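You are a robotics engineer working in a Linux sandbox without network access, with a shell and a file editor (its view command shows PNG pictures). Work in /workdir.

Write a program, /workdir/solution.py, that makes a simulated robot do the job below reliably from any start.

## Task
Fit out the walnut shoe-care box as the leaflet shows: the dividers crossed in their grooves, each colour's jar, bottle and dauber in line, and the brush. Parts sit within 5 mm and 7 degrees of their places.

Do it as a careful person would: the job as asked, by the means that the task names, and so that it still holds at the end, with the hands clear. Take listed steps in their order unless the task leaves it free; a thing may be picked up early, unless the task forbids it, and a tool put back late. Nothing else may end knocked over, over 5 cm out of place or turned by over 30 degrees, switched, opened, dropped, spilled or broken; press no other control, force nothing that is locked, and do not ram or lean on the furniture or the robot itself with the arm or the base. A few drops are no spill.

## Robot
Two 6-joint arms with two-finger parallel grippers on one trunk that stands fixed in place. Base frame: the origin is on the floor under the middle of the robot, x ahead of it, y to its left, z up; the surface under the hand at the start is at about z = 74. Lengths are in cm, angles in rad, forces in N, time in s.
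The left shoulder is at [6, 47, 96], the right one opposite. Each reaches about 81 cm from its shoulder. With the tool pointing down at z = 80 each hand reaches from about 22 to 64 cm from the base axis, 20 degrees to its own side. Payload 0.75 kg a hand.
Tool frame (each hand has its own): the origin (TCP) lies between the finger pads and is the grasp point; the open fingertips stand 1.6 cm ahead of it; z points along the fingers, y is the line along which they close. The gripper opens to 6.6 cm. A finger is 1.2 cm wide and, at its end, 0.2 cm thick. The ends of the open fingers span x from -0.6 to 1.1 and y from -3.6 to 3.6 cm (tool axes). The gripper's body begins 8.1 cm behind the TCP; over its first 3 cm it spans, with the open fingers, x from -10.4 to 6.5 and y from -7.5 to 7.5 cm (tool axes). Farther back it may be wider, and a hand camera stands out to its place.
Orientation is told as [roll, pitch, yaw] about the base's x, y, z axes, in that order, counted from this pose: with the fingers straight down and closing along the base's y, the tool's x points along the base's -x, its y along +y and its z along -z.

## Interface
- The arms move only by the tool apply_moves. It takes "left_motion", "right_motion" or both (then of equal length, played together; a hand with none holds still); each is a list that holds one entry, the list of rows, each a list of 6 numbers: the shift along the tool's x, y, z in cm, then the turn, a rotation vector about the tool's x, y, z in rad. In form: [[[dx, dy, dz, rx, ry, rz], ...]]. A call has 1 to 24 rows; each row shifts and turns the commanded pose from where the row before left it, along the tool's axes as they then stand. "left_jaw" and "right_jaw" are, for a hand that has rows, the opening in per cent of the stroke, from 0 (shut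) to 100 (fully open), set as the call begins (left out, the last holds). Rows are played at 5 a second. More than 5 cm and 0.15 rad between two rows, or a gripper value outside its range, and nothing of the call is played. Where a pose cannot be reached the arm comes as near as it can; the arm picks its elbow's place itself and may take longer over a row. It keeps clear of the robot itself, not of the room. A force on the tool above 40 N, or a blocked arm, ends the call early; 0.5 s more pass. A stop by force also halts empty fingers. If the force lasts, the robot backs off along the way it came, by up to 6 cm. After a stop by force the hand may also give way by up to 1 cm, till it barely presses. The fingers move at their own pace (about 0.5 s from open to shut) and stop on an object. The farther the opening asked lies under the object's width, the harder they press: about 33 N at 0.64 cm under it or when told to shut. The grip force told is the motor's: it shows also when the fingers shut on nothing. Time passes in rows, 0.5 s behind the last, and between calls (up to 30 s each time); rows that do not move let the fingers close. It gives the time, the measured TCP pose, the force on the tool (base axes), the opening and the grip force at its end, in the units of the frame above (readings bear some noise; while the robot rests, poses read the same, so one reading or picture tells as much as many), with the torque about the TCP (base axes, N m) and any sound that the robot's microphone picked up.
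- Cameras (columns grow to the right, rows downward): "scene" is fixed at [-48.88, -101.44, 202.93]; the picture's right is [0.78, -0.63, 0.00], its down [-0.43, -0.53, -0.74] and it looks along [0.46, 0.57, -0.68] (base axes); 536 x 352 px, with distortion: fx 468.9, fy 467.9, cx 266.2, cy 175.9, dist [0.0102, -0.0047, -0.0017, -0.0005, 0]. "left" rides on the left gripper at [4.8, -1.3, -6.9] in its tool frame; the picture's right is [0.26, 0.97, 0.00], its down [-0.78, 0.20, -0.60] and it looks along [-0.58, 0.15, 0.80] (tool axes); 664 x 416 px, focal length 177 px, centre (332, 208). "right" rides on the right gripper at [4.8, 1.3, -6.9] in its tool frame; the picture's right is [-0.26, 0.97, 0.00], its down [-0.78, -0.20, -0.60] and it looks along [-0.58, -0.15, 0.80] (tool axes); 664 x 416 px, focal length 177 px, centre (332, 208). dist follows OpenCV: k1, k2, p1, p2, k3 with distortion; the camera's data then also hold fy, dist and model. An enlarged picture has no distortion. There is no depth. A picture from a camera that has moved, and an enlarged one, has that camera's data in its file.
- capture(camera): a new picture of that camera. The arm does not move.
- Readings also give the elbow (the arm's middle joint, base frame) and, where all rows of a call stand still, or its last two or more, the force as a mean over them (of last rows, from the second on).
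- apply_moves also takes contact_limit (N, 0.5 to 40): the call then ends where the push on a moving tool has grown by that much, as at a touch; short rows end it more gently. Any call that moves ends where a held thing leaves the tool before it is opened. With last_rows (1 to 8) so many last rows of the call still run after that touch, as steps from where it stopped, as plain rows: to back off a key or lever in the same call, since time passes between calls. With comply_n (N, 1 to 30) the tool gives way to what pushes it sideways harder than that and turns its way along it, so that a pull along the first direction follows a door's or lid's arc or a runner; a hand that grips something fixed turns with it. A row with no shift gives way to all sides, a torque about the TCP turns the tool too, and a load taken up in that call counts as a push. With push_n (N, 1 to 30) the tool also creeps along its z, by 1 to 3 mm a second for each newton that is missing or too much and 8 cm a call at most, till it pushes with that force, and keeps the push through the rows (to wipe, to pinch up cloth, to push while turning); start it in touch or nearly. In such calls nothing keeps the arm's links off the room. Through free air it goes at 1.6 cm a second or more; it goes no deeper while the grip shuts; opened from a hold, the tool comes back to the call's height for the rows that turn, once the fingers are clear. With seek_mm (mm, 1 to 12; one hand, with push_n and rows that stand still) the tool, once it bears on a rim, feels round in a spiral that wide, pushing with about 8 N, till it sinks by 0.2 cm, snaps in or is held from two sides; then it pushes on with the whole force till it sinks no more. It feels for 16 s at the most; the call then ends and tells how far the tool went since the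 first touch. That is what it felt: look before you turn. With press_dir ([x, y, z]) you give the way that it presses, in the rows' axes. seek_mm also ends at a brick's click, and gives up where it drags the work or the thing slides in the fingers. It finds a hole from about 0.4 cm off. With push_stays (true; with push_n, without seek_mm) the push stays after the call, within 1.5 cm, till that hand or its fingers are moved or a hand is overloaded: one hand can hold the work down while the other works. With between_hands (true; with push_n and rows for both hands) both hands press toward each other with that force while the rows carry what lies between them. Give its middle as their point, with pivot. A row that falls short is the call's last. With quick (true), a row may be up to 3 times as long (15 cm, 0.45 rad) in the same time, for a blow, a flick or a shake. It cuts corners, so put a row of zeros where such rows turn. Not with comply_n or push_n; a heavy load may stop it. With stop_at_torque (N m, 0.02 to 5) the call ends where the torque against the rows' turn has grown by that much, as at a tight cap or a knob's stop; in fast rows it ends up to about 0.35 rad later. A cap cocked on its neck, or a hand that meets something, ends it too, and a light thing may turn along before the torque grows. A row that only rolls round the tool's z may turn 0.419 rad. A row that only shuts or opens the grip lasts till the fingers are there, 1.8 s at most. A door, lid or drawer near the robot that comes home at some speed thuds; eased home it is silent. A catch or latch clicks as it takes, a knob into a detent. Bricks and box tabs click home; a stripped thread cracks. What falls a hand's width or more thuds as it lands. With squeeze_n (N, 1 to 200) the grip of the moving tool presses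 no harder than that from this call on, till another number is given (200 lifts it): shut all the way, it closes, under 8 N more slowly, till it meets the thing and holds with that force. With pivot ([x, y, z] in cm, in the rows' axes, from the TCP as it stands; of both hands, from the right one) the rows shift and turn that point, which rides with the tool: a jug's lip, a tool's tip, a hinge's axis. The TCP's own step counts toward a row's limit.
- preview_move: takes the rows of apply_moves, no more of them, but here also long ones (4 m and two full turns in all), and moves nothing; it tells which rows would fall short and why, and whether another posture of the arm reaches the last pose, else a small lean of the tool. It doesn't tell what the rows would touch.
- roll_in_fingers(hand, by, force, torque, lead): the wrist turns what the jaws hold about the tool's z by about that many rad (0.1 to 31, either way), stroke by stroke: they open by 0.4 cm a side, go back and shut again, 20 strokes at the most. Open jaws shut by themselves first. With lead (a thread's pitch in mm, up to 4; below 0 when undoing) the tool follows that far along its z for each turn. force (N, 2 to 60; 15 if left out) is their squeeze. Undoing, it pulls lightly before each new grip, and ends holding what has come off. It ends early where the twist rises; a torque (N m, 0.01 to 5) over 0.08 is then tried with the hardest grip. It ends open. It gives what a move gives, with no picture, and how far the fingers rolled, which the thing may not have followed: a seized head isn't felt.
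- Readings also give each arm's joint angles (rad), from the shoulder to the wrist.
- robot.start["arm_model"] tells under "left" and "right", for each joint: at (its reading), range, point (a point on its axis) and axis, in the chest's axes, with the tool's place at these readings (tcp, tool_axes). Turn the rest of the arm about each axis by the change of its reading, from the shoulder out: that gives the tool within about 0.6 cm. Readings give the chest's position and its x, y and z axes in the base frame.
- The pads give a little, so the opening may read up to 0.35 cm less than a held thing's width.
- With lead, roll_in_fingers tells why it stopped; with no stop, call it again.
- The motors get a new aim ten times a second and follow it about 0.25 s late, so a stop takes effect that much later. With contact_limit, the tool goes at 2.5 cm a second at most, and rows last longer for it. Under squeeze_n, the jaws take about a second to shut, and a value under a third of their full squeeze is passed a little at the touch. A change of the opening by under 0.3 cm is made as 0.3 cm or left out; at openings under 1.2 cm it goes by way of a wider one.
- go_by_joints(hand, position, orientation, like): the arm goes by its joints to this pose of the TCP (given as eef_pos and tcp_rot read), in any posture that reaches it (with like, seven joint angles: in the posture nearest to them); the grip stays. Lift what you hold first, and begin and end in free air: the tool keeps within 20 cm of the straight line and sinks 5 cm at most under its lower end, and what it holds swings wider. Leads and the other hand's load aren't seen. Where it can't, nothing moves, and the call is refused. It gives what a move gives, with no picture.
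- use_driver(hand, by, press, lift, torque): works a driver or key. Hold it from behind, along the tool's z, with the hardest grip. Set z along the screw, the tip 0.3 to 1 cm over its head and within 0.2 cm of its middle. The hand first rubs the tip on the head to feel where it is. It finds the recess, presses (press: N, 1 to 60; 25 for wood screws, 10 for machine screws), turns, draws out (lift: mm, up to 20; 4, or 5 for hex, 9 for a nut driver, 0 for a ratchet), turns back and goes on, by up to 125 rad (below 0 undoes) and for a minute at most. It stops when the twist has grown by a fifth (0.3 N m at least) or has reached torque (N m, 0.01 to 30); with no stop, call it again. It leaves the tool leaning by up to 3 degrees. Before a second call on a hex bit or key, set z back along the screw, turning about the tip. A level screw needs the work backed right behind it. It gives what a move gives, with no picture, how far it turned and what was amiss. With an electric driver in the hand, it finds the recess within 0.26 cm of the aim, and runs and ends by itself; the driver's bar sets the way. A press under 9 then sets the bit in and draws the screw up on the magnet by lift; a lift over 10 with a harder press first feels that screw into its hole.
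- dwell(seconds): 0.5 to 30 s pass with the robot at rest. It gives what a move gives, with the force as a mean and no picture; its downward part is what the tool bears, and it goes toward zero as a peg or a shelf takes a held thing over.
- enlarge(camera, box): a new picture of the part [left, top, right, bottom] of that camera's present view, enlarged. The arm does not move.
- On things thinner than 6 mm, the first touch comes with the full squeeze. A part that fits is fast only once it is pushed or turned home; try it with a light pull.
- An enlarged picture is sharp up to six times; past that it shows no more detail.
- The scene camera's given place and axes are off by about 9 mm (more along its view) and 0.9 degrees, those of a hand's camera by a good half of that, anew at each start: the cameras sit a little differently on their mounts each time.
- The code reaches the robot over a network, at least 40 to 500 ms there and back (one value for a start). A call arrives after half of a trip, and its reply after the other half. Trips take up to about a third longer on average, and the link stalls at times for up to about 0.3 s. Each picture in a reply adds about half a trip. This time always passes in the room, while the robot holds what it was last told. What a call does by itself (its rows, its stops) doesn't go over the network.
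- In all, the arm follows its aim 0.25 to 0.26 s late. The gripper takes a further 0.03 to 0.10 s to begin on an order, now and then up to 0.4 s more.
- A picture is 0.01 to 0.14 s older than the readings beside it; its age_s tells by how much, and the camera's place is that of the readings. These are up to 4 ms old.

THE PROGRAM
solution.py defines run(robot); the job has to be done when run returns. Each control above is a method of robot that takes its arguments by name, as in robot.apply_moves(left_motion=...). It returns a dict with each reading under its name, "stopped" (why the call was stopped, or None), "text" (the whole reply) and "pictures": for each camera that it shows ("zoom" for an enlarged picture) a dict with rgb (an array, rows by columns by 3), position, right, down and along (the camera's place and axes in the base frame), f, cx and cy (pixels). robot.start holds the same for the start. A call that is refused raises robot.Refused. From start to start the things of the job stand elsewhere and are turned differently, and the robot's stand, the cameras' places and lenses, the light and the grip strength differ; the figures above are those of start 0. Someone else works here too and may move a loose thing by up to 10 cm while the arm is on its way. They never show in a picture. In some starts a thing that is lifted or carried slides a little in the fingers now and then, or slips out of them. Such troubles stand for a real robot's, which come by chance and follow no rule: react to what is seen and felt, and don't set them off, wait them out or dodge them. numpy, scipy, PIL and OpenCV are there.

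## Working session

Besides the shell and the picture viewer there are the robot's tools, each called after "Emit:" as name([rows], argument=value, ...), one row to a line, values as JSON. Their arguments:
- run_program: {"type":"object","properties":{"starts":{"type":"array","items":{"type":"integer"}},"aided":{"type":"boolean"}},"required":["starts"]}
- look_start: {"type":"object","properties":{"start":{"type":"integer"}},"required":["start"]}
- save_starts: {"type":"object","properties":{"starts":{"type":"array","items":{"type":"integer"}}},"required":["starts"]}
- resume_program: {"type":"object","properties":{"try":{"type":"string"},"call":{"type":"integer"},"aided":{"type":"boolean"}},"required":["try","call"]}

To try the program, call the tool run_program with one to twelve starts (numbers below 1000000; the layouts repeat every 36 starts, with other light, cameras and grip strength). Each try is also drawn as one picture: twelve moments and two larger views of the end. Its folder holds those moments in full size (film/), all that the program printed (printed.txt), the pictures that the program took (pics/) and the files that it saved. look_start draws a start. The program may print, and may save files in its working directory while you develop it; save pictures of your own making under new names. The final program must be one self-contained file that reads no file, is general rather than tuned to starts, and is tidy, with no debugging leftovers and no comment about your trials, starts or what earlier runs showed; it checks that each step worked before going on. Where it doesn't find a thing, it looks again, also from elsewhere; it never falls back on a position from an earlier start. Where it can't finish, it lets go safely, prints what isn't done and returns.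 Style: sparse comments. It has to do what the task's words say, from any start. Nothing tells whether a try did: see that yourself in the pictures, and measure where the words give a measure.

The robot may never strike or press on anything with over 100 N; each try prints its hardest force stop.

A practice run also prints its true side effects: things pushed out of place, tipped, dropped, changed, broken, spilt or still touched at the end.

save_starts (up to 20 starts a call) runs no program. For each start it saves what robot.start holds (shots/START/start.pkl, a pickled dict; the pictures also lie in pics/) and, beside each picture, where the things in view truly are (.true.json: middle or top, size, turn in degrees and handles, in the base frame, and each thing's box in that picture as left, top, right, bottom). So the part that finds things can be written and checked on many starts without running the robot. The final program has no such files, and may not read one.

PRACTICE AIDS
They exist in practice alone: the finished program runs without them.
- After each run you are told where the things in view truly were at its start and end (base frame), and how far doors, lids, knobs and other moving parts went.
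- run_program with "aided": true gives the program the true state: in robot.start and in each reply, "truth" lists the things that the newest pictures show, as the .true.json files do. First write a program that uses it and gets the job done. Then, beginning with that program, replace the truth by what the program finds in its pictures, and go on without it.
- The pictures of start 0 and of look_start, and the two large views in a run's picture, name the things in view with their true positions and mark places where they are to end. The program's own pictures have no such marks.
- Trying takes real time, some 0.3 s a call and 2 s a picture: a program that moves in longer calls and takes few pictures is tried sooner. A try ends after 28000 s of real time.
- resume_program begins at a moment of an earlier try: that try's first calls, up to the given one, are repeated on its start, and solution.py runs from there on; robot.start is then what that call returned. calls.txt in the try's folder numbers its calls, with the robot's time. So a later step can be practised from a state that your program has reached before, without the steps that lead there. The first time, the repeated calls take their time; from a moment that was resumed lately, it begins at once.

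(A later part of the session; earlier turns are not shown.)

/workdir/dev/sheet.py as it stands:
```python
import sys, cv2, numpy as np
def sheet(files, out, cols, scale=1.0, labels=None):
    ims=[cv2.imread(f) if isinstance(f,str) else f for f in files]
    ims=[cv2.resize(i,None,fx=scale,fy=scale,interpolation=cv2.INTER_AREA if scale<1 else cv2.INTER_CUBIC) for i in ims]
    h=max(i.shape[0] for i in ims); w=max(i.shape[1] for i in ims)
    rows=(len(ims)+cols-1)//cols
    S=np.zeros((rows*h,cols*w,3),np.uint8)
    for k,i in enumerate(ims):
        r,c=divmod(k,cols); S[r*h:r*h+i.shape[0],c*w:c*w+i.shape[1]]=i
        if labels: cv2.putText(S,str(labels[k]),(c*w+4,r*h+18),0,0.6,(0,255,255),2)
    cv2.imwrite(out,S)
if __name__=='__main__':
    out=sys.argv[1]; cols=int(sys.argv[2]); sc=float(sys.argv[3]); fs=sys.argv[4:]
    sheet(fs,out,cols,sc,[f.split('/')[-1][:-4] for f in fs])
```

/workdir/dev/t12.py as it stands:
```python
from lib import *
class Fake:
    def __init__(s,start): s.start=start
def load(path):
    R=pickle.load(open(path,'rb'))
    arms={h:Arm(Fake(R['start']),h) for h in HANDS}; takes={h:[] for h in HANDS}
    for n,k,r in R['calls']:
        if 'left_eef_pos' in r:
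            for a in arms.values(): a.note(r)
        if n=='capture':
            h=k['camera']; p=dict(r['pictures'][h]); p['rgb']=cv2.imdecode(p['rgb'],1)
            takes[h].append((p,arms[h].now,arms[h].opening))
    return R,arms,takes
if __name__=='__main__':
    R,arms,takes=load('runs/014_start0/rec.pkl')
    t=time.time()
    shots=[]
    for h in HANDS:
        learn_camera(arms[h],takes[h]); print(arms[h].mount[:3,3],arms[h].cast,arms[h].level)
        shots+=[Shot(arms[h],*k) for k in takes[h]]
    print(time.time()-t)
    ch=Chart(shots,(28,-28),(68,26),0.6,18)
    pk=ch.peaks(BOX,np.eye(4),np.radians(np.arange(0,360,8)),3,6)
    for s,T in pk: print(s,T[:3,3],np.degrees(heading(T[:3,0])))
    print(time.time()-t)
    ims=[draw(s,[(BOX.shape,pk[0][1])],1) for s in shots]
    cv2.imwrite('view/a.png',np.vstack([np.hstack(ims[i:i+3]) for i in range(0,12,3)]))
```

```bash
cd /workdir && cat src/h_job.py dev/hook.py dev/main_exp.py
```

```text
# ---------------------------------------------------------------- the job

class Mishap(Exception):
    """A step didn't work as planned."""


class BoxMoved(Mishap):
    pass


class Job:
    def __init__(self, robot):
        self.bench = Bench(robot)
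        self.planner = Planner(self.bench)
        self.checked = []
        self.leg = None

    def pick(self, leg):
        bench, arm, part, kind = self.bench, leg.arm, leg.part, leg.part.kind
        bench.call(arm)
        arm.jaw = OPEN
        T = bench.where(part) @ leg.turns[0]
        tip = carry(T @ leg.grasp, (PAD, 0, TIP))[2]
        above = max(1.0, (carry(T, kind.balls[:, :3])[:, 2] + kind.balls[:, 3]).max() - tip) + 0.6
        bench.travel(arm, arm.angles(shifted(T @ leg.grasp, (above + 2.5) * UP))[0])
        shot = bench.shoot(arm)
        if bench.box_share(shot) > 0.3 and bench.see_box(shot) is None:
            raise BoxMoved("the box isn't where it was")
        score, seen = bench.measure(part, bench.where(part) @ leg.turns[0], [shot], 0.3, 0.0 if T[2, 2] > 0.999 else 0.03)
        print("  pick", kind.name, arm.hand, "score", round(score, 2), "off", gap(T, seen).round(2), "lean", round(math.degrees(math.acos(-(T @ leg.grasp)[2, 2]))), "cost", round(leg.cost, 1), "relay" * leg.relay)  # dbg
        if score < 0.27:
            part.T = None
            raise Mishap("the %s isn't where it was" % kind.name)
        bench.put(part, seen)
        if not bench.roll_call(shot, part):
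            raise Mishap("something has moved")
        goal = seen @ leg.grasp
        arm.jaw = kind.opening
        arm.glide(shifted(goal, above * UP))
        arm.settle(goal, CONTACT, 0.15)
        arm.descend(goal, CONTACT)
        grasp = inv(seen) @ arm.tool
        print("   down", gap(arm.tool, goal).round(3))  # dbg
        arm.grip(0)
        print("   opening", arm.opening, gap(arm.tool, goal).round(3))  # dbg
        if not kind.width - 0.45 < arm.opening < kind.width + 0.25:
            self.planner.failures.append((arm.hand, goal))
            raise Mishap("the fingers missed the %s" % kind.name)
        grasp = grasp @ pose((0, carry(inv(grasp), carry(leg.grasp, CONTACT))[1], 0))
        arm.held, part.T = (part, grasp), None
        arm.glide(shifted(arm.tool, LIFT * UP), 1.2, False)

    def see_held(self, shot):
        """Measures how the part sits in the fingers."""
        arm = shot.arm
        part, grasp = arm.held
        T, fits = shot.tool @ inv(grasp), []
        for scale in (1, 4):
            freedom = loose(carry(shot.tool, CONTACT), (0.2 * scale, 0.05, 0.2 * scale), (0.015, 0.04 * scale, 0.012), shot.tool[:3, :3])
            fits.append(fit([(shot, part.kind.shape, T)], freedom, self.bench.things()))
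        found = fits[int(fits[1].score > fits[0].score + 0.05)]
        print("   held", [round(float(f.score), 2) for f in fits], found.count, gap(inv(shot.tool) @ T, inv(shot.tool) @ found.motion @ T).round(3))  # dbg
        if found.score > 0.2:
            arm.held = part, inv(found.motion @ T) @ shot.tool

    def aim(self, leg, depth):
        """Looks at the seat and at the part in the fingers, and hovers just over the seat. Gives the tool's pose that seats the part."""
        bench, arm = self.bench, leg.arm
        for _ in range(4):
            shot = bench.shoot(arm)
            self.see_held(shot)
            box = bench.see_box(shot) if bench.box_share(shot) > 0.05 else None
            if box is None and leg.seat.boxed:
                raise BoxMoved("the box isn't where it was")
            if not bench.roll_call(shot) and not leg.seat.boxed:
                raise Mishap("something has moved")
            goal = (box @ leg.seat.T if leg.seat.boxed else leg.seat.T) @ leg.turns[1] @ arm.held[1]
            if np.linalg.norm(gap(arm.tool, goal)[3:]) < 0.1:
                arm.glide(shifted(goal, (depth + 0.5) * UP), 1.0)
                return goal
            self.approach(leg, depth)
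        raise Mishap("the %s doesn't stay put in the fingers" % leg.part.kind.name)

    def approach(self, leg, depth):
        arm = leg.arm
        other = self.planner.onward(arm, leg.seat)
        if not np.isfinite(other.cost):
            raise Mishap("the %s can't be put down as it is held" % leg.part.kind.name)
        leg.turns = other.turns
        goal = self.bench.where(leg.seat) @ leg.turns[1] @ arm.held[1]
        self.bench.travel(arm, arm.angles(shifted(goal, (depth + 1.8) * UP))[0])

    def work_in(self, arm, goal, start, end, rows, sway):
        """Lowers the part from one height over its seat to another, swaying it lightly so that it finds its way."""
        part, grasp = arm.held
        foot = inv(grasp)[:3, 3]
        axes = (goal @ inv(grasp))[:2, :2]
        light = arm.nimble(arm.angles(goal)[0], foot)
        sway = sway * np.array([1, 1, 0.0 if part.kind.round else 0.08])
        path = [arm.now]
        for k in range(1, rows + 1):
            wave = sway * np.sin(2 * np.pi * k / np.array([17, 7.3, 11.5])) * min(1, (rows - k) / 2)
            c = arm.angles(shifted(goal, (start + (end - start) * k / rows) * UP))[0]
            path.append(c + light @ np.r_[axes @ wave[:2], wave[2]])
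        arm.track(np.array(path))
        print("   work", round(start, 1), round(end, 1), "left", round(arm.height(goal, CONTACT), 2), gap(arm.tool, goal).round(3))  # dbg
        return arm.height(goal, CONTACT)

    def insert(self, arm, goal, depth, attempt):
        """Works a divider or a dauber into its narrow seat, and tells whether it went home."""
        sway = (0.12, 0.18, 0.25)[attempt % 3]
        arm.settle(goal, inv(arm.held[1])[:3, 3], 0.06)
        print("   hover", gap(arm.tool, shifted(goal, (depth + 0.5) * UP)).round(3))  # dbg
        self.work_in(arm, goal, depth + 0.3, depth - 0.6, 20, sway)
        return (self.work_in(arm, goal, depth - 0.6, depth - 1.1, 14, sway) < depth - 0.6
                and (self.work_in(arm, goal, depth - 1.1, -0.3, 18, 0.08) < 0.2 or self.work_in(arm, goal, -0.3, -0.7, 18, 0.15) < 0.2))

    def lower(self, arm, goal, sway):
        arm.settle(goal, inv(arm.held[1])[:3, 3], 0.1)
        arm.glide(shifted(goal, -0.2 * UP), 0.8, False)
        print("   down", gap(arm.tool, goal).round(3))  # dbg
        return arm.height(goal, CONTACT) < 0.1 or self.work_in(arm, goal, -0.2, -0.6, 8, sway) < 0.3

    def place(self, leg):
        bench, arm, part, kind = self.bench, leg.arm, leg.part, leg.part.kind
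        depth = RIM - FLOOR if leg.seat.boxed else 0.0
        bench.call(arm)
        self.approach(leg, depth)
        for attempt in range(4):
            goal = self.aim(leg, depth)
            if self.insert(arm, goal, depth, attempt) if leg.seat.boxed and kind.size[1] < 3 else self.lower(arm, goal, 0.1 * leg.seat.boxed):
                break
            arm.glide(shifted(goal, (depth + 1.8) * UP), 1.0, False)
            bench.calibration.unsettle(0.1, 0.005)
        else:
            self.planner.failures.append((arm.hand, goal))
            raise Mishap("the %s doesn't go down" % kind.name)
        bench.calibration.unsettle(0.05, 0.002)
        bench.put(part, bench.where(leg.seat) @ leg.turns[1])
        self.release(arm)
        shot = bench.shoot(arm)
        bench.anchor(shot)
        score, seen = bench.measure(part, bench.where(part), [shot], 0.25, 0.03)
        print("  placed", kind.name, round(score, 2), gap(bench.where(part), seen).round(3))  # dbg
        if score < 0.25:
            part.T = None
        elif not leg.seat.boxed:
            bench.put(part, bench.measure(part, bench.where(part), [shot])[1])
        elif not leg.relay:
            part.seat = leg.seat

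    def release(self, arm):
        width, arm.held = arm.opening, None
        arm.grip(min(OPEN, width + 1.0))
        arm.glide(shifted(arm.tool, 2.8 * UP), 1.0, False)
        arm.jaw = OPEN
        arm.glide(shifted(arm.tool, 2.4 * UP), 2.0)

    def inspect(self, parts):
        """Checks seated parts from several sides; one that is out of place is taken as loose again."""
        bench, shots = self.bench, []
        for _ in range(4):
            target = np.mean([bench.where(part)[:3, 3] for part in parts], 0)
            shots.append(bench.view(target + 3 * UP, 16, shots))
            if not bench.anchor(shots[-1]):
                raise BoxMoved("the box isn't where it was")
            if len(shots) > 1:
                found = [(part, *bench.measure(part, bench.where(part), shots, 0.2, 0.03)) for part in parts]
                for part, score, seen in found: print("  inspect", part.kind.name, round(score, 2), np.round(part.seat.offset(inv(bench.box) @ seen), 3))  # dbg
                found = [(part, score, seen) for part, score, seen in found if score < 0.3 or not part.seat.holds(inv(bench.box) @ seen)]
                parts = [part for part, _, _ in found]
                if not parts:
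                    return True
        for part, score, seen in found:
            print("UNSEATED", part.kind.name)  # dbg
            bench.put(part, seen)
            part.seat, part.T = None, part.T if score >= 0.3 else None
        return False

    def open_seats(self, step):
        return [seat for seat in step if not any(part.seat is seat for part in self.bench.parts)]

    def advance(self):
        """Takes the next step, and tells whether there was one left."""
        bench, planner = self.bench, self.planner
        step = next((step for step in STEPS if self.open_seats(step) or step not in self.checked), None)
        seats = self.open_seats(step or [])
        for arm in bench.arms:
            if arm.held:
                self.leg = self.resume(arm, seats)
                self.place(self.leg)
                return True
        for part in bench.parts:
            if part.T is None and part.searches < 3:
                bench.locate(part)
        if step is None:
            return False
        if not seats:
            if self.inspect([part for part in bench.parts if part.seat in step or part.seat and part.kind.round and step is STEPS[-1]]):
                self.checked.append(step)
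            return True
        self.leg = planner.next_leg(seats)
        if self.leg is None:
            return any(part.T is None and part.searches < 3 for part in bench.parts)
        self.pick(self.leg)
        self.place(self.leg)
        return True

    def resume(self, arm, seats):
        """After a mishap a held part gets one more try at its seat, and is then put down to be grasped anew."""
        tries = self.leg.tries + 1
        leg = self.planner.onward(arm, self.leg.seat)
        leg.relay = self.leg.relay
        if tries > 1 or leg.relay or not np.isfinite(leg.cost):
            leg = min(self.planner.set_aside(arm, seats), leg, key=lambda leg: (not np.isfinite(leg.cost), not leg.relay))
        leg.tries = tries
        return leg

    def recover(self, trouble):
        """Gets the busy arm clear, and finds out what it still holds."""
        bench, arm = self.bench, self.bench.busy
        if arm.held:
            part, grasp = arm.held
            arm.held, part.last = None, carry(arm.tool @ inv(grasp), part.kind.middle)
            arm.grip(0)
            if arm.opening > part.kind.width - 0.45:
                arm.held = part, grasp
                arm.glide(shifted(arm.tool, max(1.0, TABLE + RIM + 2 - (arm.tool @ inv(grasp))[2, 3]) * UP), 1.0, False)
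        if not arm.held and arm.jaw < OPEN:
            self.release(arm)
        elif not arm.held and isinstance(trouble, Stopped):
            arm.glide(shifted(arm.tool, 3 * UP), 1.0, False)
        if isinstance(trouble, BoxMoved):
            bench.relocate_box()

    def run(self):
        bench, trouble = self.bench, None
        if not bench.survey():
            return
        for _ in range(90):
            try:
                if trouble:
                    self.recover(trouble)
                trouble = None
                if not self.advance():
                    break
            except (Mishap, Stopped) as mishap:
                trouble = mishap
                print("MISHAP", trouble, "opening", bench.busy.opening, bench.busy.tool[:3, 3].round(1))  # dbg
        for arm in bench.arms:
            bench.park(arm)
        missing = [seat.kind.name for step in STEPS for seat in self.open_seats(step)]
        print("Not in place: " + ", ".join(missing) if missing else "The box is fitted out.")


# ---- development hook
import pickle, sys, time, traceback
_log = open('log.txt', 'w')
def print(*a):
    _log.write(' '.join(str(x) for x in a) + '\n'); _log.flush()
class Recorder:
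    def __init__(self, robot):
        self.robot, self.start, self.Refused, self.calls = robot, robot.start, robot.Refused, []
        self.truth = {}
        self.keep(robot.start)
    def keep(self, r):
        for i, t in enumerate(r.get('truth', [])): self.truth[t['name']] = t
    def __getattr__(self, name):
        def call(**k):
            r = getattr(self.robot, name)(**k)
            slim = {a: b for a, b in r.items() if a != 'pictures'}
            slim['pictures'] = {c: dict(p, rgb=cv2.imencode('.jpg', p['rgb'], [cv2.IMWRITE_JPEG_QUALITY, 96, cv2.IMWRITE_JPEG_SAMPLING_FACTOR, cv2.IMWRITE_JPEG_SAMPLING_FACTOR_444])[1]) for c, p in r.get('pictures', {}).items()}
            self.calls.append((name, k, slim)); self.keep(r)
            if r.get('stopped'): print('   STOP', len(self.calls), r['stopped'])
            if name in ('capture', 'enlarge'):
                _pictures[0] += 1; print('   [call %d picture %d]' % (len(self.calls), _pictures[0]))
            return r
        return call
    def save(self, **more):
        pickle.dump(dict(start=self.start, calls=self.calls, fits=_fits, **more), open('rec.pkl', 'wb'))
_plain_fit, _fits = fit, {}
def fit(sights, freedom, blockers=(), coarse=True):
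    found = _plain_fit(sights, freedom, blockers, coarse)
    for view, shape, T in sights:
        if hasattr(view, 'number') and view.number > 20:
            U = found.motion @ T
            E = shape.edges(carry(inv(U), view.eye), U[2, :3])
            _fits.setdefault(view.number, []).append(view.project(carry(U, E[:, :3])).astype(np.float32))
    return found
_plain_init, _pictures = Shot.__init__, [0]
def _numbered(self, *a, **k):
    _plain_init(self, *a, **k); self.number = _pictures[0]
Shot.__init__ = _numbered
def run(robot):
    np.set_printoptions(suppress=True, linewidth=200)
    robot = Recorder(robot)
    try:
        Job(robot).run()
    except Exception:
        print(traceback.format_exc())
    robot.save()
```

```bash
cd /workdir && sed -n 250,300p runs/021_start3/log.txt | cut -c1-170; echo ------; sed -n 250,285p runs/021_start7/log.txt | cut -c1-170
```

```text
  inspect black bottle 0.5 [0.17  0.035]
  inspect brown bottle 0.47 [0.185 0.023]
  inspect red bottle 0.47 [0.048 0.027]
  inspect blue bottle 0.58 [0.207 0.017]
   [call 327 picture 72]
   box fit 0.59 508 [ 0.026  0.025  0.037  0.001  0.001 -0.   ]
  pick black dauber right score 0.48 off [ 0.1   0.03 -0.06  0.    0.    0.  ] lean 56 cost 4.2 
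   down [ 0.075 -0.052  0.088 -0.003 -0.001 -0.004]
   opening 2.04 [ 0.065 -0.021  0.168 -0.    -0.004 -0.002]
   [call 335 picture 73]
   held [0.69, 0.69] 72 [ 0.118 -0.019 -0.248  0.001  0.02  -0.001]
   box fit 0.89 14 [-0.011 -0.061 -0.026 -0.002  0.001 -0.   ]
MISHAP the box isn't where it was opening 2.04 [58.   7.2 89.7]
   [call 340 picture 74]
   [call 342 picture 75]
   [call 345 picture 76]
   box fit 0.59 613 [ 0.022 -0.001 -0.029 -0.001  0.005  0.   ]
   box fit 0.52 554 [ 0.007  0.01  -0.05   0.002 -0.004  0.   ]
   box fit 0.52 538 [ 0.004  0.011 -0.044 -0.001  0.001 -0.   ]
   [call 348 picture 77]
   held [0.7, 0.71] 72 [ 0.038 -0.116 -0.129  0.008  0.009 -0.008]
   box fit 0.89 11 [-0.035 -0.017 -0.022 -0.001  0.001  0.   ]
MISHAP the box isn't where it was opening 2.0 [58.2  7.2 90.1]
   [call 353 picture 78]
   [call 355 picture 79]
   [call 358 picture 80]
   box fit 0.58 612 [ 0.021 -0.001 -0.03  -0.001  0.004  0.   ]
   box fit 0.52 549 [-0.015 -0.052 -0.053  0.001 -0.003  0.001]
   box fit 0.5 539 [-0.032  0.013 -0.031 -0.001  0.001  0.001]
   [call 361 picture 81]
   held [0.6, 0.59] 72 [-0.012 -0.009 -0.019  0.001  0.002 -0.001]
MISHAP the box isn't where it was opening 2.0 [57.7  1.7 90.2]
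   [call 366 picture 82]
   [call 368 picture 83]
   [call 371 picture 84]
   box fit 0.58 613 [ 0.02  -0.001 -0.039 -0.     0.004 -0.   ]
   box fit 0.52 547 [-0.034 -0.028 -0.051  0.001 -0.002  0.002]
   box fit 0.5 538 [-0.006  0.031 -0.001 -0.001  0.001  0.001]
   [call 374 picture 85]
   held [0.62, 0.62] 72 [ 0.038  0.003 -0.076 -0.     0.006  0.   ]
MISHAP the box isn't where it was opening 2.0 [57.8  1.6 89.9]
   [call 379 picture 86]
   [call 381 picture 87]
   [call 384 picture 88]
   box fit 0.58 613 [ 0.019 -0.001 -0.011 -0.001  0.003  0.   ]
   box fit 0.53 546 [ 0.022 -0.008 -0.056  0.001 -0.004  0.002]
   box fit 0.5 537 [-0.028  0.015 -0.028 -0.001  0.001 -0.   ]
   [call 387 picture 89]
   held [0.62, 0.62] 70 [ 0.008  0.004 -0.025 -0.001  0.002  0.001]
MISHAP the box isn't where it was opening 1.98 [57.8  1.7 90. ]
   [call 392 picture 90]
------
  inspect blue bottle 0.6 [0.084 0.018]
   [call 340 picture 73]
   box fit 0.54 536 [ 0.156 -0.145  0.02   0.001 -0.003 -0.001]
  pick black dauber right score 0.6 off [-0.01 -0.02 -0.05  0.    0.    0.  ] lean 52 cost 3.4 
   down [ 0.061 -0.031  0.019 -0.003  0.    -0.003]
   opening 2.02 [ 0.07  -0.031  0.049 -0.003  0.    -0.002]
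   [call 348 picture 74]
   held [0.71, 0.75] 73 [ 0.235 -0.086 -0.287  0.006  0.022 -0.005]
   box fit 0.93 15 [ 0.019 -0.026 -0.001 -0.001 -0.     0.   ]
MISHAP the box isn't where it was opening 2.02 [54.5  8.9 90.2]
   [call 353 picture 75]
   [call 355 picture 76]
   [call 358 picture 77]
   box fit 0.59 606 [-0.02   0.035 -0.05   0.001  0.005 -0.002]
   box fit 0.57 480 [-0.009  0.009 -0.025  0.002 -0.002  0.001]
   box fit 0.65 557 [-0.    -0.007 -0.033 -0.     0.002  0.   ]
   [call 361 picture 78]
   held [0.73, 0.71] 73 [ 0.018  0.006 -0.137 -0.     0.012  0.   ]
   box fit 0.94 12 [-0.014 -0.021 -0.012 -0.001  0.     0.   ]
MISHAP the box isn't where it was opening 2.04 [54.9  8.9 90.1]
   [call 366 picture 79]
   [call 368 picture 80]
   [call 371 picture 81]
   box fit 0.59 611 [-0.015 -0.031 -0.043 -0.     0.005 -0.002]
   box fit 0.57 480 [-0.053  0.018  0.001  0.002 -0.001  0.001]
   box fit 0.66 557 [ 0.021  0.053 -0.039  0.001  0.001  0.   ]
   [call 374 picture 82]
   held [0.73, 0.72] 73 [ 0.017 -0.019 -0.067  0.002  0.01  -0.001]
MISHAP the box isn't where it was opening 2.02 [54.9  3.4 90.3]
   [call 379 picture 83]
   [call 381 picture 84]
   [call 384 picture 85]
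   box fit 0.58 610 [-0.033 -0.018 -0.06   0.     0.005 -0.003]
   box fit 0.66 562 [ 0.004  0.05  -0.021  0.     0.002  0.002]
   box fit 0.57 480 [-0.051  0.007 -0.025  0.002 -0.001 -0.   ]
   [call 387 picture 86]
```

```bash
cd /workdir && tail -30 runs/021_start13/log.txt | cut -c1-170; echo -----; grep -n brush runs/021_start12/log.txt; tail -5 runs/021_start12/log.txt; cat dev/pics.py dev/judge.py dev/lib.py; ls runs/021_start12
```

```text
   [call 99 picture 29]
  pick short divider left score 0.59 off [-0.11 -0.02  0.05  0.    0.    0.  ] lean 0 cost 0.4 
   down [-0.041  0.054 -0.092  0.001  0.002  0.001]
   opening 0.48 [-0.025  0.021 -0.032 -0.001  0.005  0.003]
   [call 110 picture 30]
   held [0.67, 0.66] 53 [-0.019 -0.025 -0.014  0.007 -0.003 -0.001]
   box fit 0.57 361 [ 0.074 -0.017  0.059 -0.003 -0.001  0.001]
   hover [ 0.001  0.057 -0.009  0.004 -0.001 -0.001]
   work 3.7 2.8 left 2.77 [-0.015 -0.048 -2.774  0.003 -0.001 -0.002]
   work 2.8 2.3 left 2.23 [-0.015 -0.075 -2.227  0.001 -0.001  0.001]
   work 2.3 -0.3 left -0.13 [-0.051 -0.039  0.134  0.005 -0.001 -0.003]
   [call 121 picture 31]
   box fit 0.62 438 [ 0.012 -0.003 -0.037 -0.005  0.002 -0.001]
  placed short divider 0.67 [-0.026  0.036  0.103  0.     0.015  0.009]
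   [call 124 picture 32]
Traceback (most recent call last):
  File "solution.py", line 1799, in run
    Job(robot).run()
    ~~~~~~~~~~~~~~^^
  File "solution.py", line 1746, in run
    if not self.advance():
           ~~~~~~~~~~~~^^
  File "solution.py", line 1706, in advance
    self.pick(self.leg)
    ~~~~~~~~~^^^^^^^^^^
  File "solution.py", line 1531, in pick
    print("  pick", kind.name, arm.hand, "score", round(score, 2), "off", gap(T, seen).round(2), "lean", round(math.degrees(math.acos(-(T @ leg.grasp)[2, 2]))), "cost", r
                                                                                                                            ~~~~~~~~~^^^^^^^^^^^^^^^^^^^^^^^^
ValueError: math domain error

-----
54:   find brush 1 1.93 0.65 [57.17 -1.54 76.43  0.    0.    1.  ]
302:Not in place: brush
  inspect black dauber 0.65 [0.136 0.009]
  inspect brown dauber 0.66 [0.094 0.002]
  inspect red dauber 0.6 [0.116 0.004]
  inspect blue dauber 0.67 [0.139 0.008]
Not in place: brush
import pickle,sys,cv2,numpy as np,glob
d=glob.glob('/workdir/runs/'+sys.argv[1]+'*')[0]; R=pickle.load(open(d+'/rec.pkl','rb'))
P=[r for n,k,r in R['calls'] if n in('capture','enlarge')]
ims=[]; opts=[a for a in sys.argv[2:] if '=' in a]; o=dict(a.split('=') for a in opts); sc=float(o.get('s',1.5)); cols=int(o.get('c',2))
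for k in [int(a) for a in sys.argv[2:] if '=' not in a]:
    r=P[k-1]; im=cv2.imdecode(list(r['pictures'].values())[0]['rgb'],1)[...,::-1]
    im=np.clip(255*(im/255.)**.75,0,255).astype(np.uint8)
    im=cv2.resize(im,None,fx=sc,fy=sc,interpolation=cv2.INTER_CUBIC)
    if o.get('e','1')=='1':
      for i,u in enumerate(R.get('fits',{}).get(k,[])[-4:]):
        for x,y in ((u+.5)*sc).astype(int):
            if 0<x<im.shape[1] and 0<y<im.shape[0]: im[y-1:y+1,x]=[(0,255,255),(255,0,255),(255,255,0),(0,255,0)][i%4]
    im=im[:int(float(o.get('h',300))*sc),int(float(o.get('x0',60))*sc):int(float(o.get('x1',604))*sc)].copy()
    cv2.putText(im,str(k),(5,20),0,.7,(255,255,255),2); ims.append(im)
    if 't' in o: print(k,[(t['name'][:14],t['centre'],t['yaw'],t['tilt']) for t in r.get('truth',[]) if o['t'] in t['name']])
ims+=[ims[0]*0]*(-len(ims)%cols)
cv2.imwrite('/workdir/view/a.png',np.vstack([np.hstack(ims[i:i+cols]) for i in range(0,len(ims),cols)]))
"""Summary of runs: mishaps from the log, and (aided) the truth at the end."""
import sys,glob,re,pickle,numpy as np
SEATS={'long divider':[(-1.1,2.75,2.7)],'short divider':[(-1.1,y,2.7) for y in (8.55,2.75,-3.05)],'buffing brush':[(0,-11.85,3.5)]}
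for c,y in zip(('black','brown','red','blue'),(11.45,5.65,-0.15,-5.95)):
    SEATS[c+' polish jar']=[(-4,y,3.65)]; SEATS[c+' tint bottle']=[(1.8,y,5.2)]; SEATS[c+' dauber']=[(6.2,y,6.2)]
def key(d): return [int(x) for x in re.findall(r'\d+',d)]
for d in sorted(sum([glob.glob('/workdir/runs/'+a) for a in sys.argv[1:]],[]),key=key):
    L=open(d+'/log.txt').read().splitlines()
    print('==',d.split('/')[-1],'|',([""]+[l for l in L if l.strip()])[-1][:100])
    for i,l in enumerate(L):
        if re.search('MISHAP|STOP|MISSING|UNSEATED|Error',l) or (l.startswith('   find') and i>60 and not re.search(r' 1 \d',l)): print('   ',i+1,l.strip()[:130])
    if not glob.glob(d+"/rec.pkl"): continue
    R=pickle.load(open(d+'/rec.pkl','rb')); last={}
    for n,k,r in R['calls']:
        for t in r.get('truth',[]): last[t['name']]=t
    if last:
        b=last['walnut shoe-care box']; a=np.radians(b['yaw']+90); out=[]
        for n,S in SEATS.items():
            if n in last:
                v=np.array(last[n]['centre'])-[*b['centre'][:2],74]; v=np.array([v[0]*np.cos(a)+v[1]*np.sin(a),-v[0]*np.sin(a)+v[1]*np.cos(a),v[2]])
                e=min(np.linalg.norm(v-s) for s in S); out.append((round(e,2),n,last[n]['tilt']))
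        print('    worst',[(float(e),n,t) for e,n,t in sorted(out)[-2:]],'max tilt',max(t for e,n,t in out),len(out))
import glob,sys,pickle,time,json
_src=''.join(open(f).read() for f in sorted(glob.glob('/workdir/src/*.py')))
open('/tmp/all.py','w').write(_src)
exec(compile(_src,'/tmp/all.py','exec'))
sys.path.insert(0,'/workdir/dev')
from sheet import sheet
np.set_printoptions(suppress=True,precision=3,linewidth=190)
def camT(p): return pose(p['position'],Rotation.from_matrix(np.array([p['right'],p['down'],p['along']]).T).as_matrix())
def rd(r,h): return pose(r[h+'_eef_pos'],Rotation.from_euler('xyz',r[h+'_tcp_rot']).as_matrix()@DOWN_TOOL)
def draw(view,items,scale=2,crop=None):
    im=np.clip(view.rgb[...,::-1],0,255).astype(np.uint8).copy()
    im[view.free<.5]//=2
    im=cv2.resize(im,None,fx=scale,fy=scale,interpolation=cv2.INTER_CUBIC)
    allu=[]
    for it in items:
        shape,T=it[:2]; col=it[2] if len(it)>2 else (0,255,255)
        E=shape.edges(carry(inv(T),view.eye),T[2,:3]); u=(view.project(carry(T,E[:,:3]))+.5)*scale
        allu.append(u)
        for x,y in u.astype(int):
            if 0<=x<im.shape[1] and 0<=y<im.shape[0]: im[y,x]=col; im[y-1,x]=col
    if crop is not None:
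        u=np.concatenate(allu); u=u[u[:,0]>-1000]; c=np.median(u,0) if len(u) else np.zeros(2)
        w,h=crop; x=int(np.clip(c[0]-w/2,0,max(0,im.shape[1]-w))); y=int(np.clip(c[1]-h/2,0,max(0,im.shape[0]-h)))
        im=im[y:y+h,x:x+w]
    return im
calls.txt
film
film.png
log.txt
pics
printed.txt
rec.pkl
solution.py
```

```bash
cd /workdir && python3 dev/pics.py 021_start3 72 73 81 75 s=1.2 h=416 x0=0 x1=664
```

```text
(no output)
```

View /workdir/view/a.png

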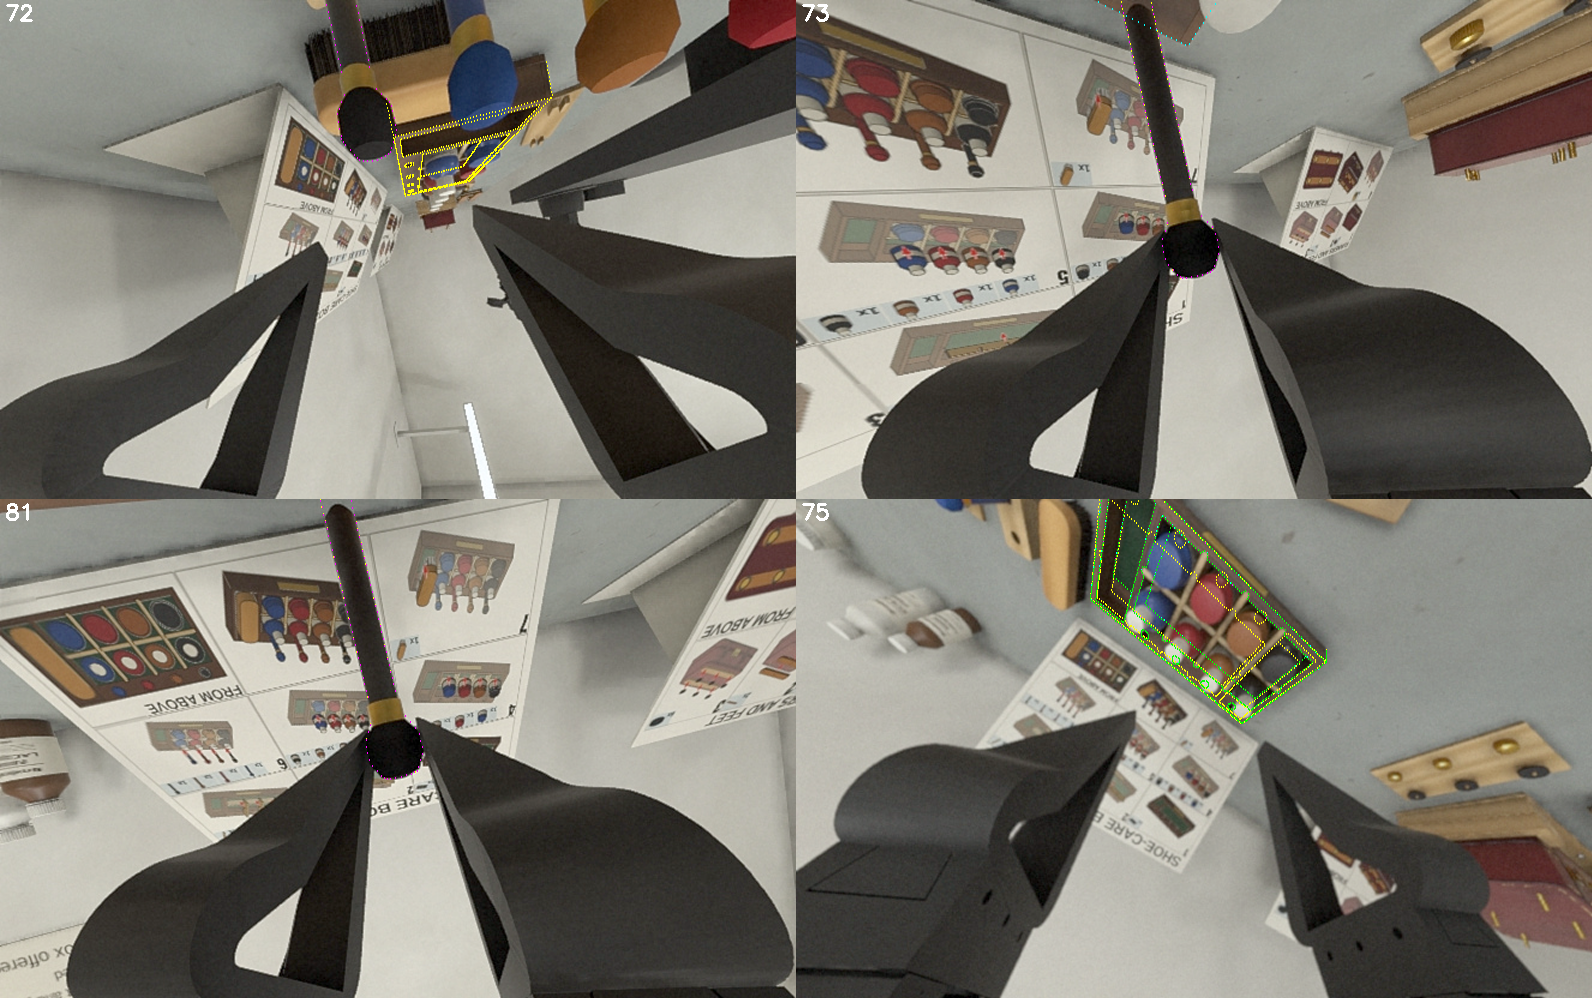

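View /workdir/runs/021_start12/film.png

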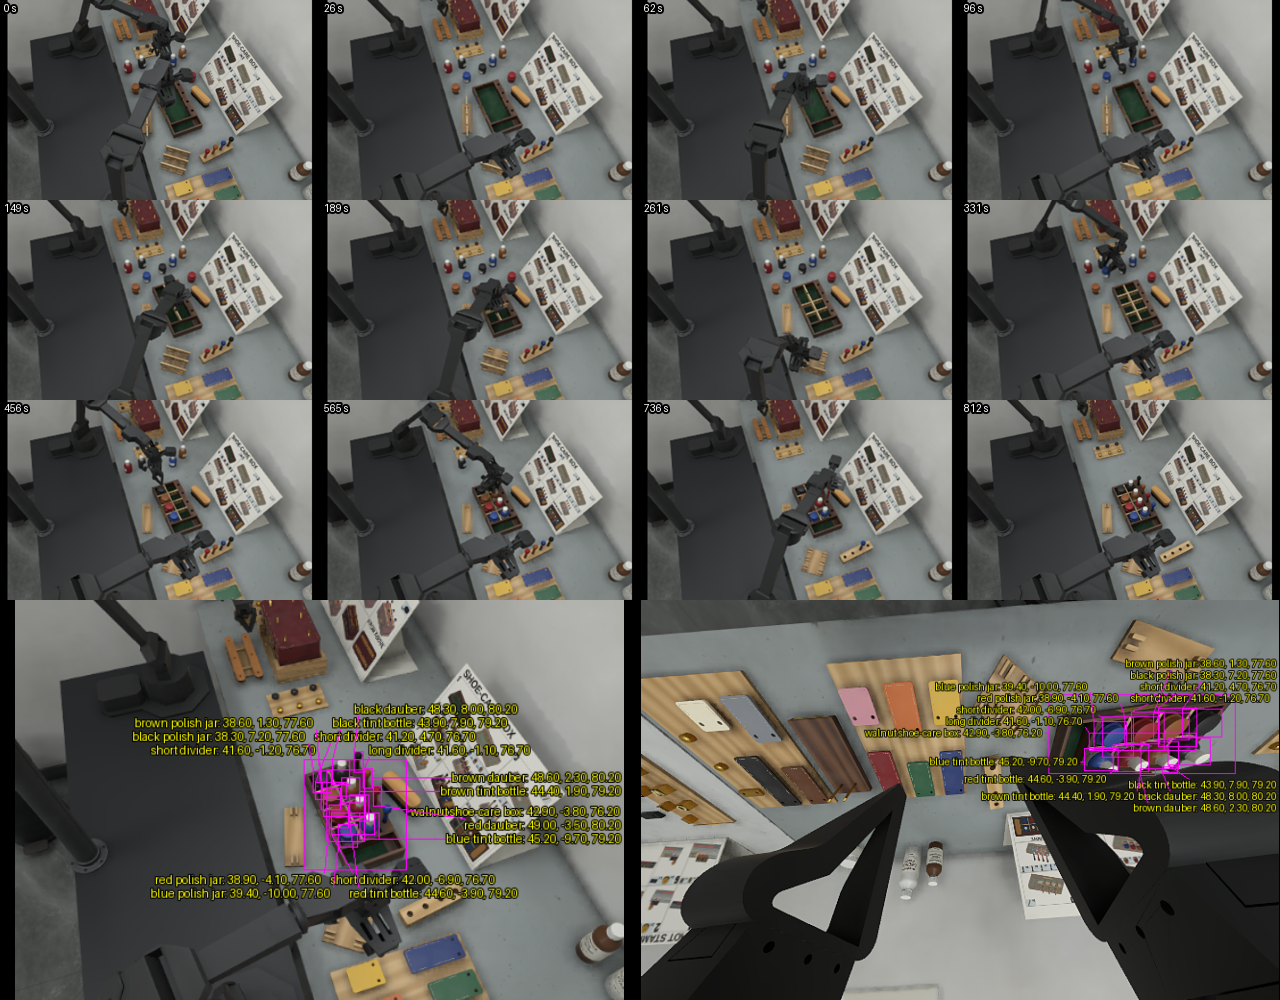

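```bash
cd /workdir && cat dev/t20.py dev/t27.py dev/t19.py; ls shots | head -50; ls runs | tail -30
```

```text
from t14 import *
from t19 import bench_of
import io,contextlib
def synthetic(s):
    st=pickle.load(open(f'shots/{s}/start.pkl','rb')); tr=truth(s); b=Bench(Fake(st)); b.calibration.put_box(tr['box'][0])
    if 'brush' not in tr:
        d=between(tr['black dauber'][0],tr['brown dauber'][0],.5); tr['brush']=[planar(d[0,3]+2.4,d[1,3]+8,74,0)]
    for p in b.parts: b.put(p,tr[p.kind.name].pop(0))
    b.racks=[(p.kind.rack,shifted(p.T,(0,0,TABLE-p.T[2,3]))) for p in b.parts if p.kind.rack]
    g=Ground.__new__(Ground); ch=Chart([]); g.floor,g.cell=ch.floor,ch.cell; g.relief=np.clip((g.floor[...,0]-b.box[0,3]-19)/.55,0,28).astype(np.float32); g.bare=(g.relief==0).astype(np.uint8); b.ground=g; g.explain(b.things())
    return b
for s in map(int,sys.argv[1:]):
    t=time.time(); b=synthetic(s); P=Planner(b); out=[]
    for seats in STEPS:
        seats=list(seats); n=0
        while seats and n<12:
            n+=1
            leg=P.next_leg(seats)
            if leg is None: out.append('FAIL:'+','.join(x.kind.name for x in seats)); break
            lean=np.degrees(leg.part.kind.leans[[np.allclose(g,leg.grasp) for g in leg.part.kind.grasps].index(True)])
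            nm=leg.part.kind.name.split(); out.append(f"{nm[0][:3]}{nm[-1][0].upper()}{leg.arm.hand[0]}{lean:.0f}:{leg.cost:.0f}"+(('>box' if leg.seat.boxed else '>tab') if leg.relay else ''))
            b.put(leg.part,b.where(leg.seat))
            if not leg.relay: leg.part.seat=leg.seat; seats.remove(leg.seat)
    print(s,b.box[:2,3].round(),f'{time.time()-t:.0f}s',' '.join(o for o in out if len(sys.argv)<8 or '>' in o or 'FAIL' in o or float(o.split(':')[1])>5))
import sys; lay=list(map(int,sys.argv[1:])); sys.argv=sys.argv[:1]
from t20 import *
rng=np.random.default_rng(lay[0]); n=0; bad=[]; hard=0
for s in lay:
    b=synthetic(s); P=Planner(b)
    for seats in STEPS[:2]:
        for seat in seats:
            p=[p for p in b.parts if p.kind is seat.kind and p.seat is None][0]; b.put(p,b.where(seat)); p.seat=seat
    for p in b.parts:
        if p.kind not in JARS+BOTTLES: continue
        T0=p.T.copy(); seat=[x for st in STEPS for x in st if x.kind is p.kind][0]
        for _ in range(4):
            a=rng.uniform(0,6.28); T=shifted(T0,rng.uniform(4,10)*np.array([np.cos(a),np.sin(a),0]))
            if b.room(shifted(T,1.5*UP)[None],p.kind.balls,p)[0][0]<1.0 or T[0,3]>b.box[0,3]+21: continue
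            b.put(p,T); P.known={}; n+=1
            c=min(P.options(arm,p,T).min() for arm in b.arms); hard+=c>8
            if not np.isfinite(c): bad.append((s,p.kind.name,T[:2,3].round(1).tolist(),round(min(np.linalg.norm((T[:3,3]-arm.links.shoulder)[:2]) for arm in b.arms),1)))
        b.put(p,T0)
print(n,hard,len(bad),bad)
from t12 import *
import io,contextlib
D=pickle.load(open('dev/poses16.pkl','rb'))
def bench_of(s):
    R,arms,takes=load(f'runs/016_start{s}/rec.pkl')
    b=Bench(Fake(R['start'])); shots=[]
    for a in b.arms:
        learn_camera(a,takes[a.hand][:6]); shots+=[Shot(a,*k) for k in takes[a.hand]]
    b.find_box(shots)
    for v in shots: v.refresh()
    chart=Chart(shots); b.ground=Ground(chart,b.box)
    for p in b.parts: b.find(p,chart,p.kind.rests[:1])
    b.racks=[(p.kind.rack,shifted(p.T,(0,0,TABLE-p.T[2,3]))) for p in b.parts if p.T is not None and p.kind.rack]
    b.ground.explain(b.things())
    return b,shots
if __name__=='__main__':
  ims=[]; G={}
  for s in range(1,13):
    t=time.time()
    with contextlib.redirect_stdout(io.StringIO()) as f: b,shots=bench_of(s)
    A=b.box@inv(D[s][0])
    errs=[99 if p.T is None else min(np.linalg.norm((A@T)[:2,3]-p.T[:2,3]) for n,T in D[s][1] if n==p.kind.name) for p in b.parts]
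    print(s,round(time.time()-t,1),'maxerr',round(max(errs),2),[p.kind.name for p,e in zip(b.parts,errs) if e>.5])
    im=cv2.applyColorMap(np.clip(b.ground.relief*16,0,255).astype(np.uint8),cv2.COLORMAP_JET); im[(b.ground.bare>0)&(b.ground.relief==0)]=(200,200,200)
    ims.append(im[::-1,::-1]); G[s]=b.ground.__dict__
  cv2.imwrite('view/a.png',cv2.resize(np.vstack([np.hstack(ims[i:i+4]) for i in range(0,12,4)]),None,fx=.6,fy=.6))
  pickle.dump(G,open('dev/grounds.pkl','wb'))
0
1
10
11
12
13
14
15
16
17
18
19
2
20
21
22
23
24
25
26
27
28
29
3
30
31
32
33
34
35
4
5
6
7
8
9
016_start2
016_start3
016_start4
016_start5
016_start6
016_start7
016_start8
016_start9
017_start1
018_start1
018_start10
018_start5
018_start6
019_start1
019_start10
019_start5
019_start6
020_start10
020_start2
020_start9
021_start0
021_start11
021_start12
021_start13
021_start14
021_start3
021_start4
021_start5
021_start7
021_start8
```

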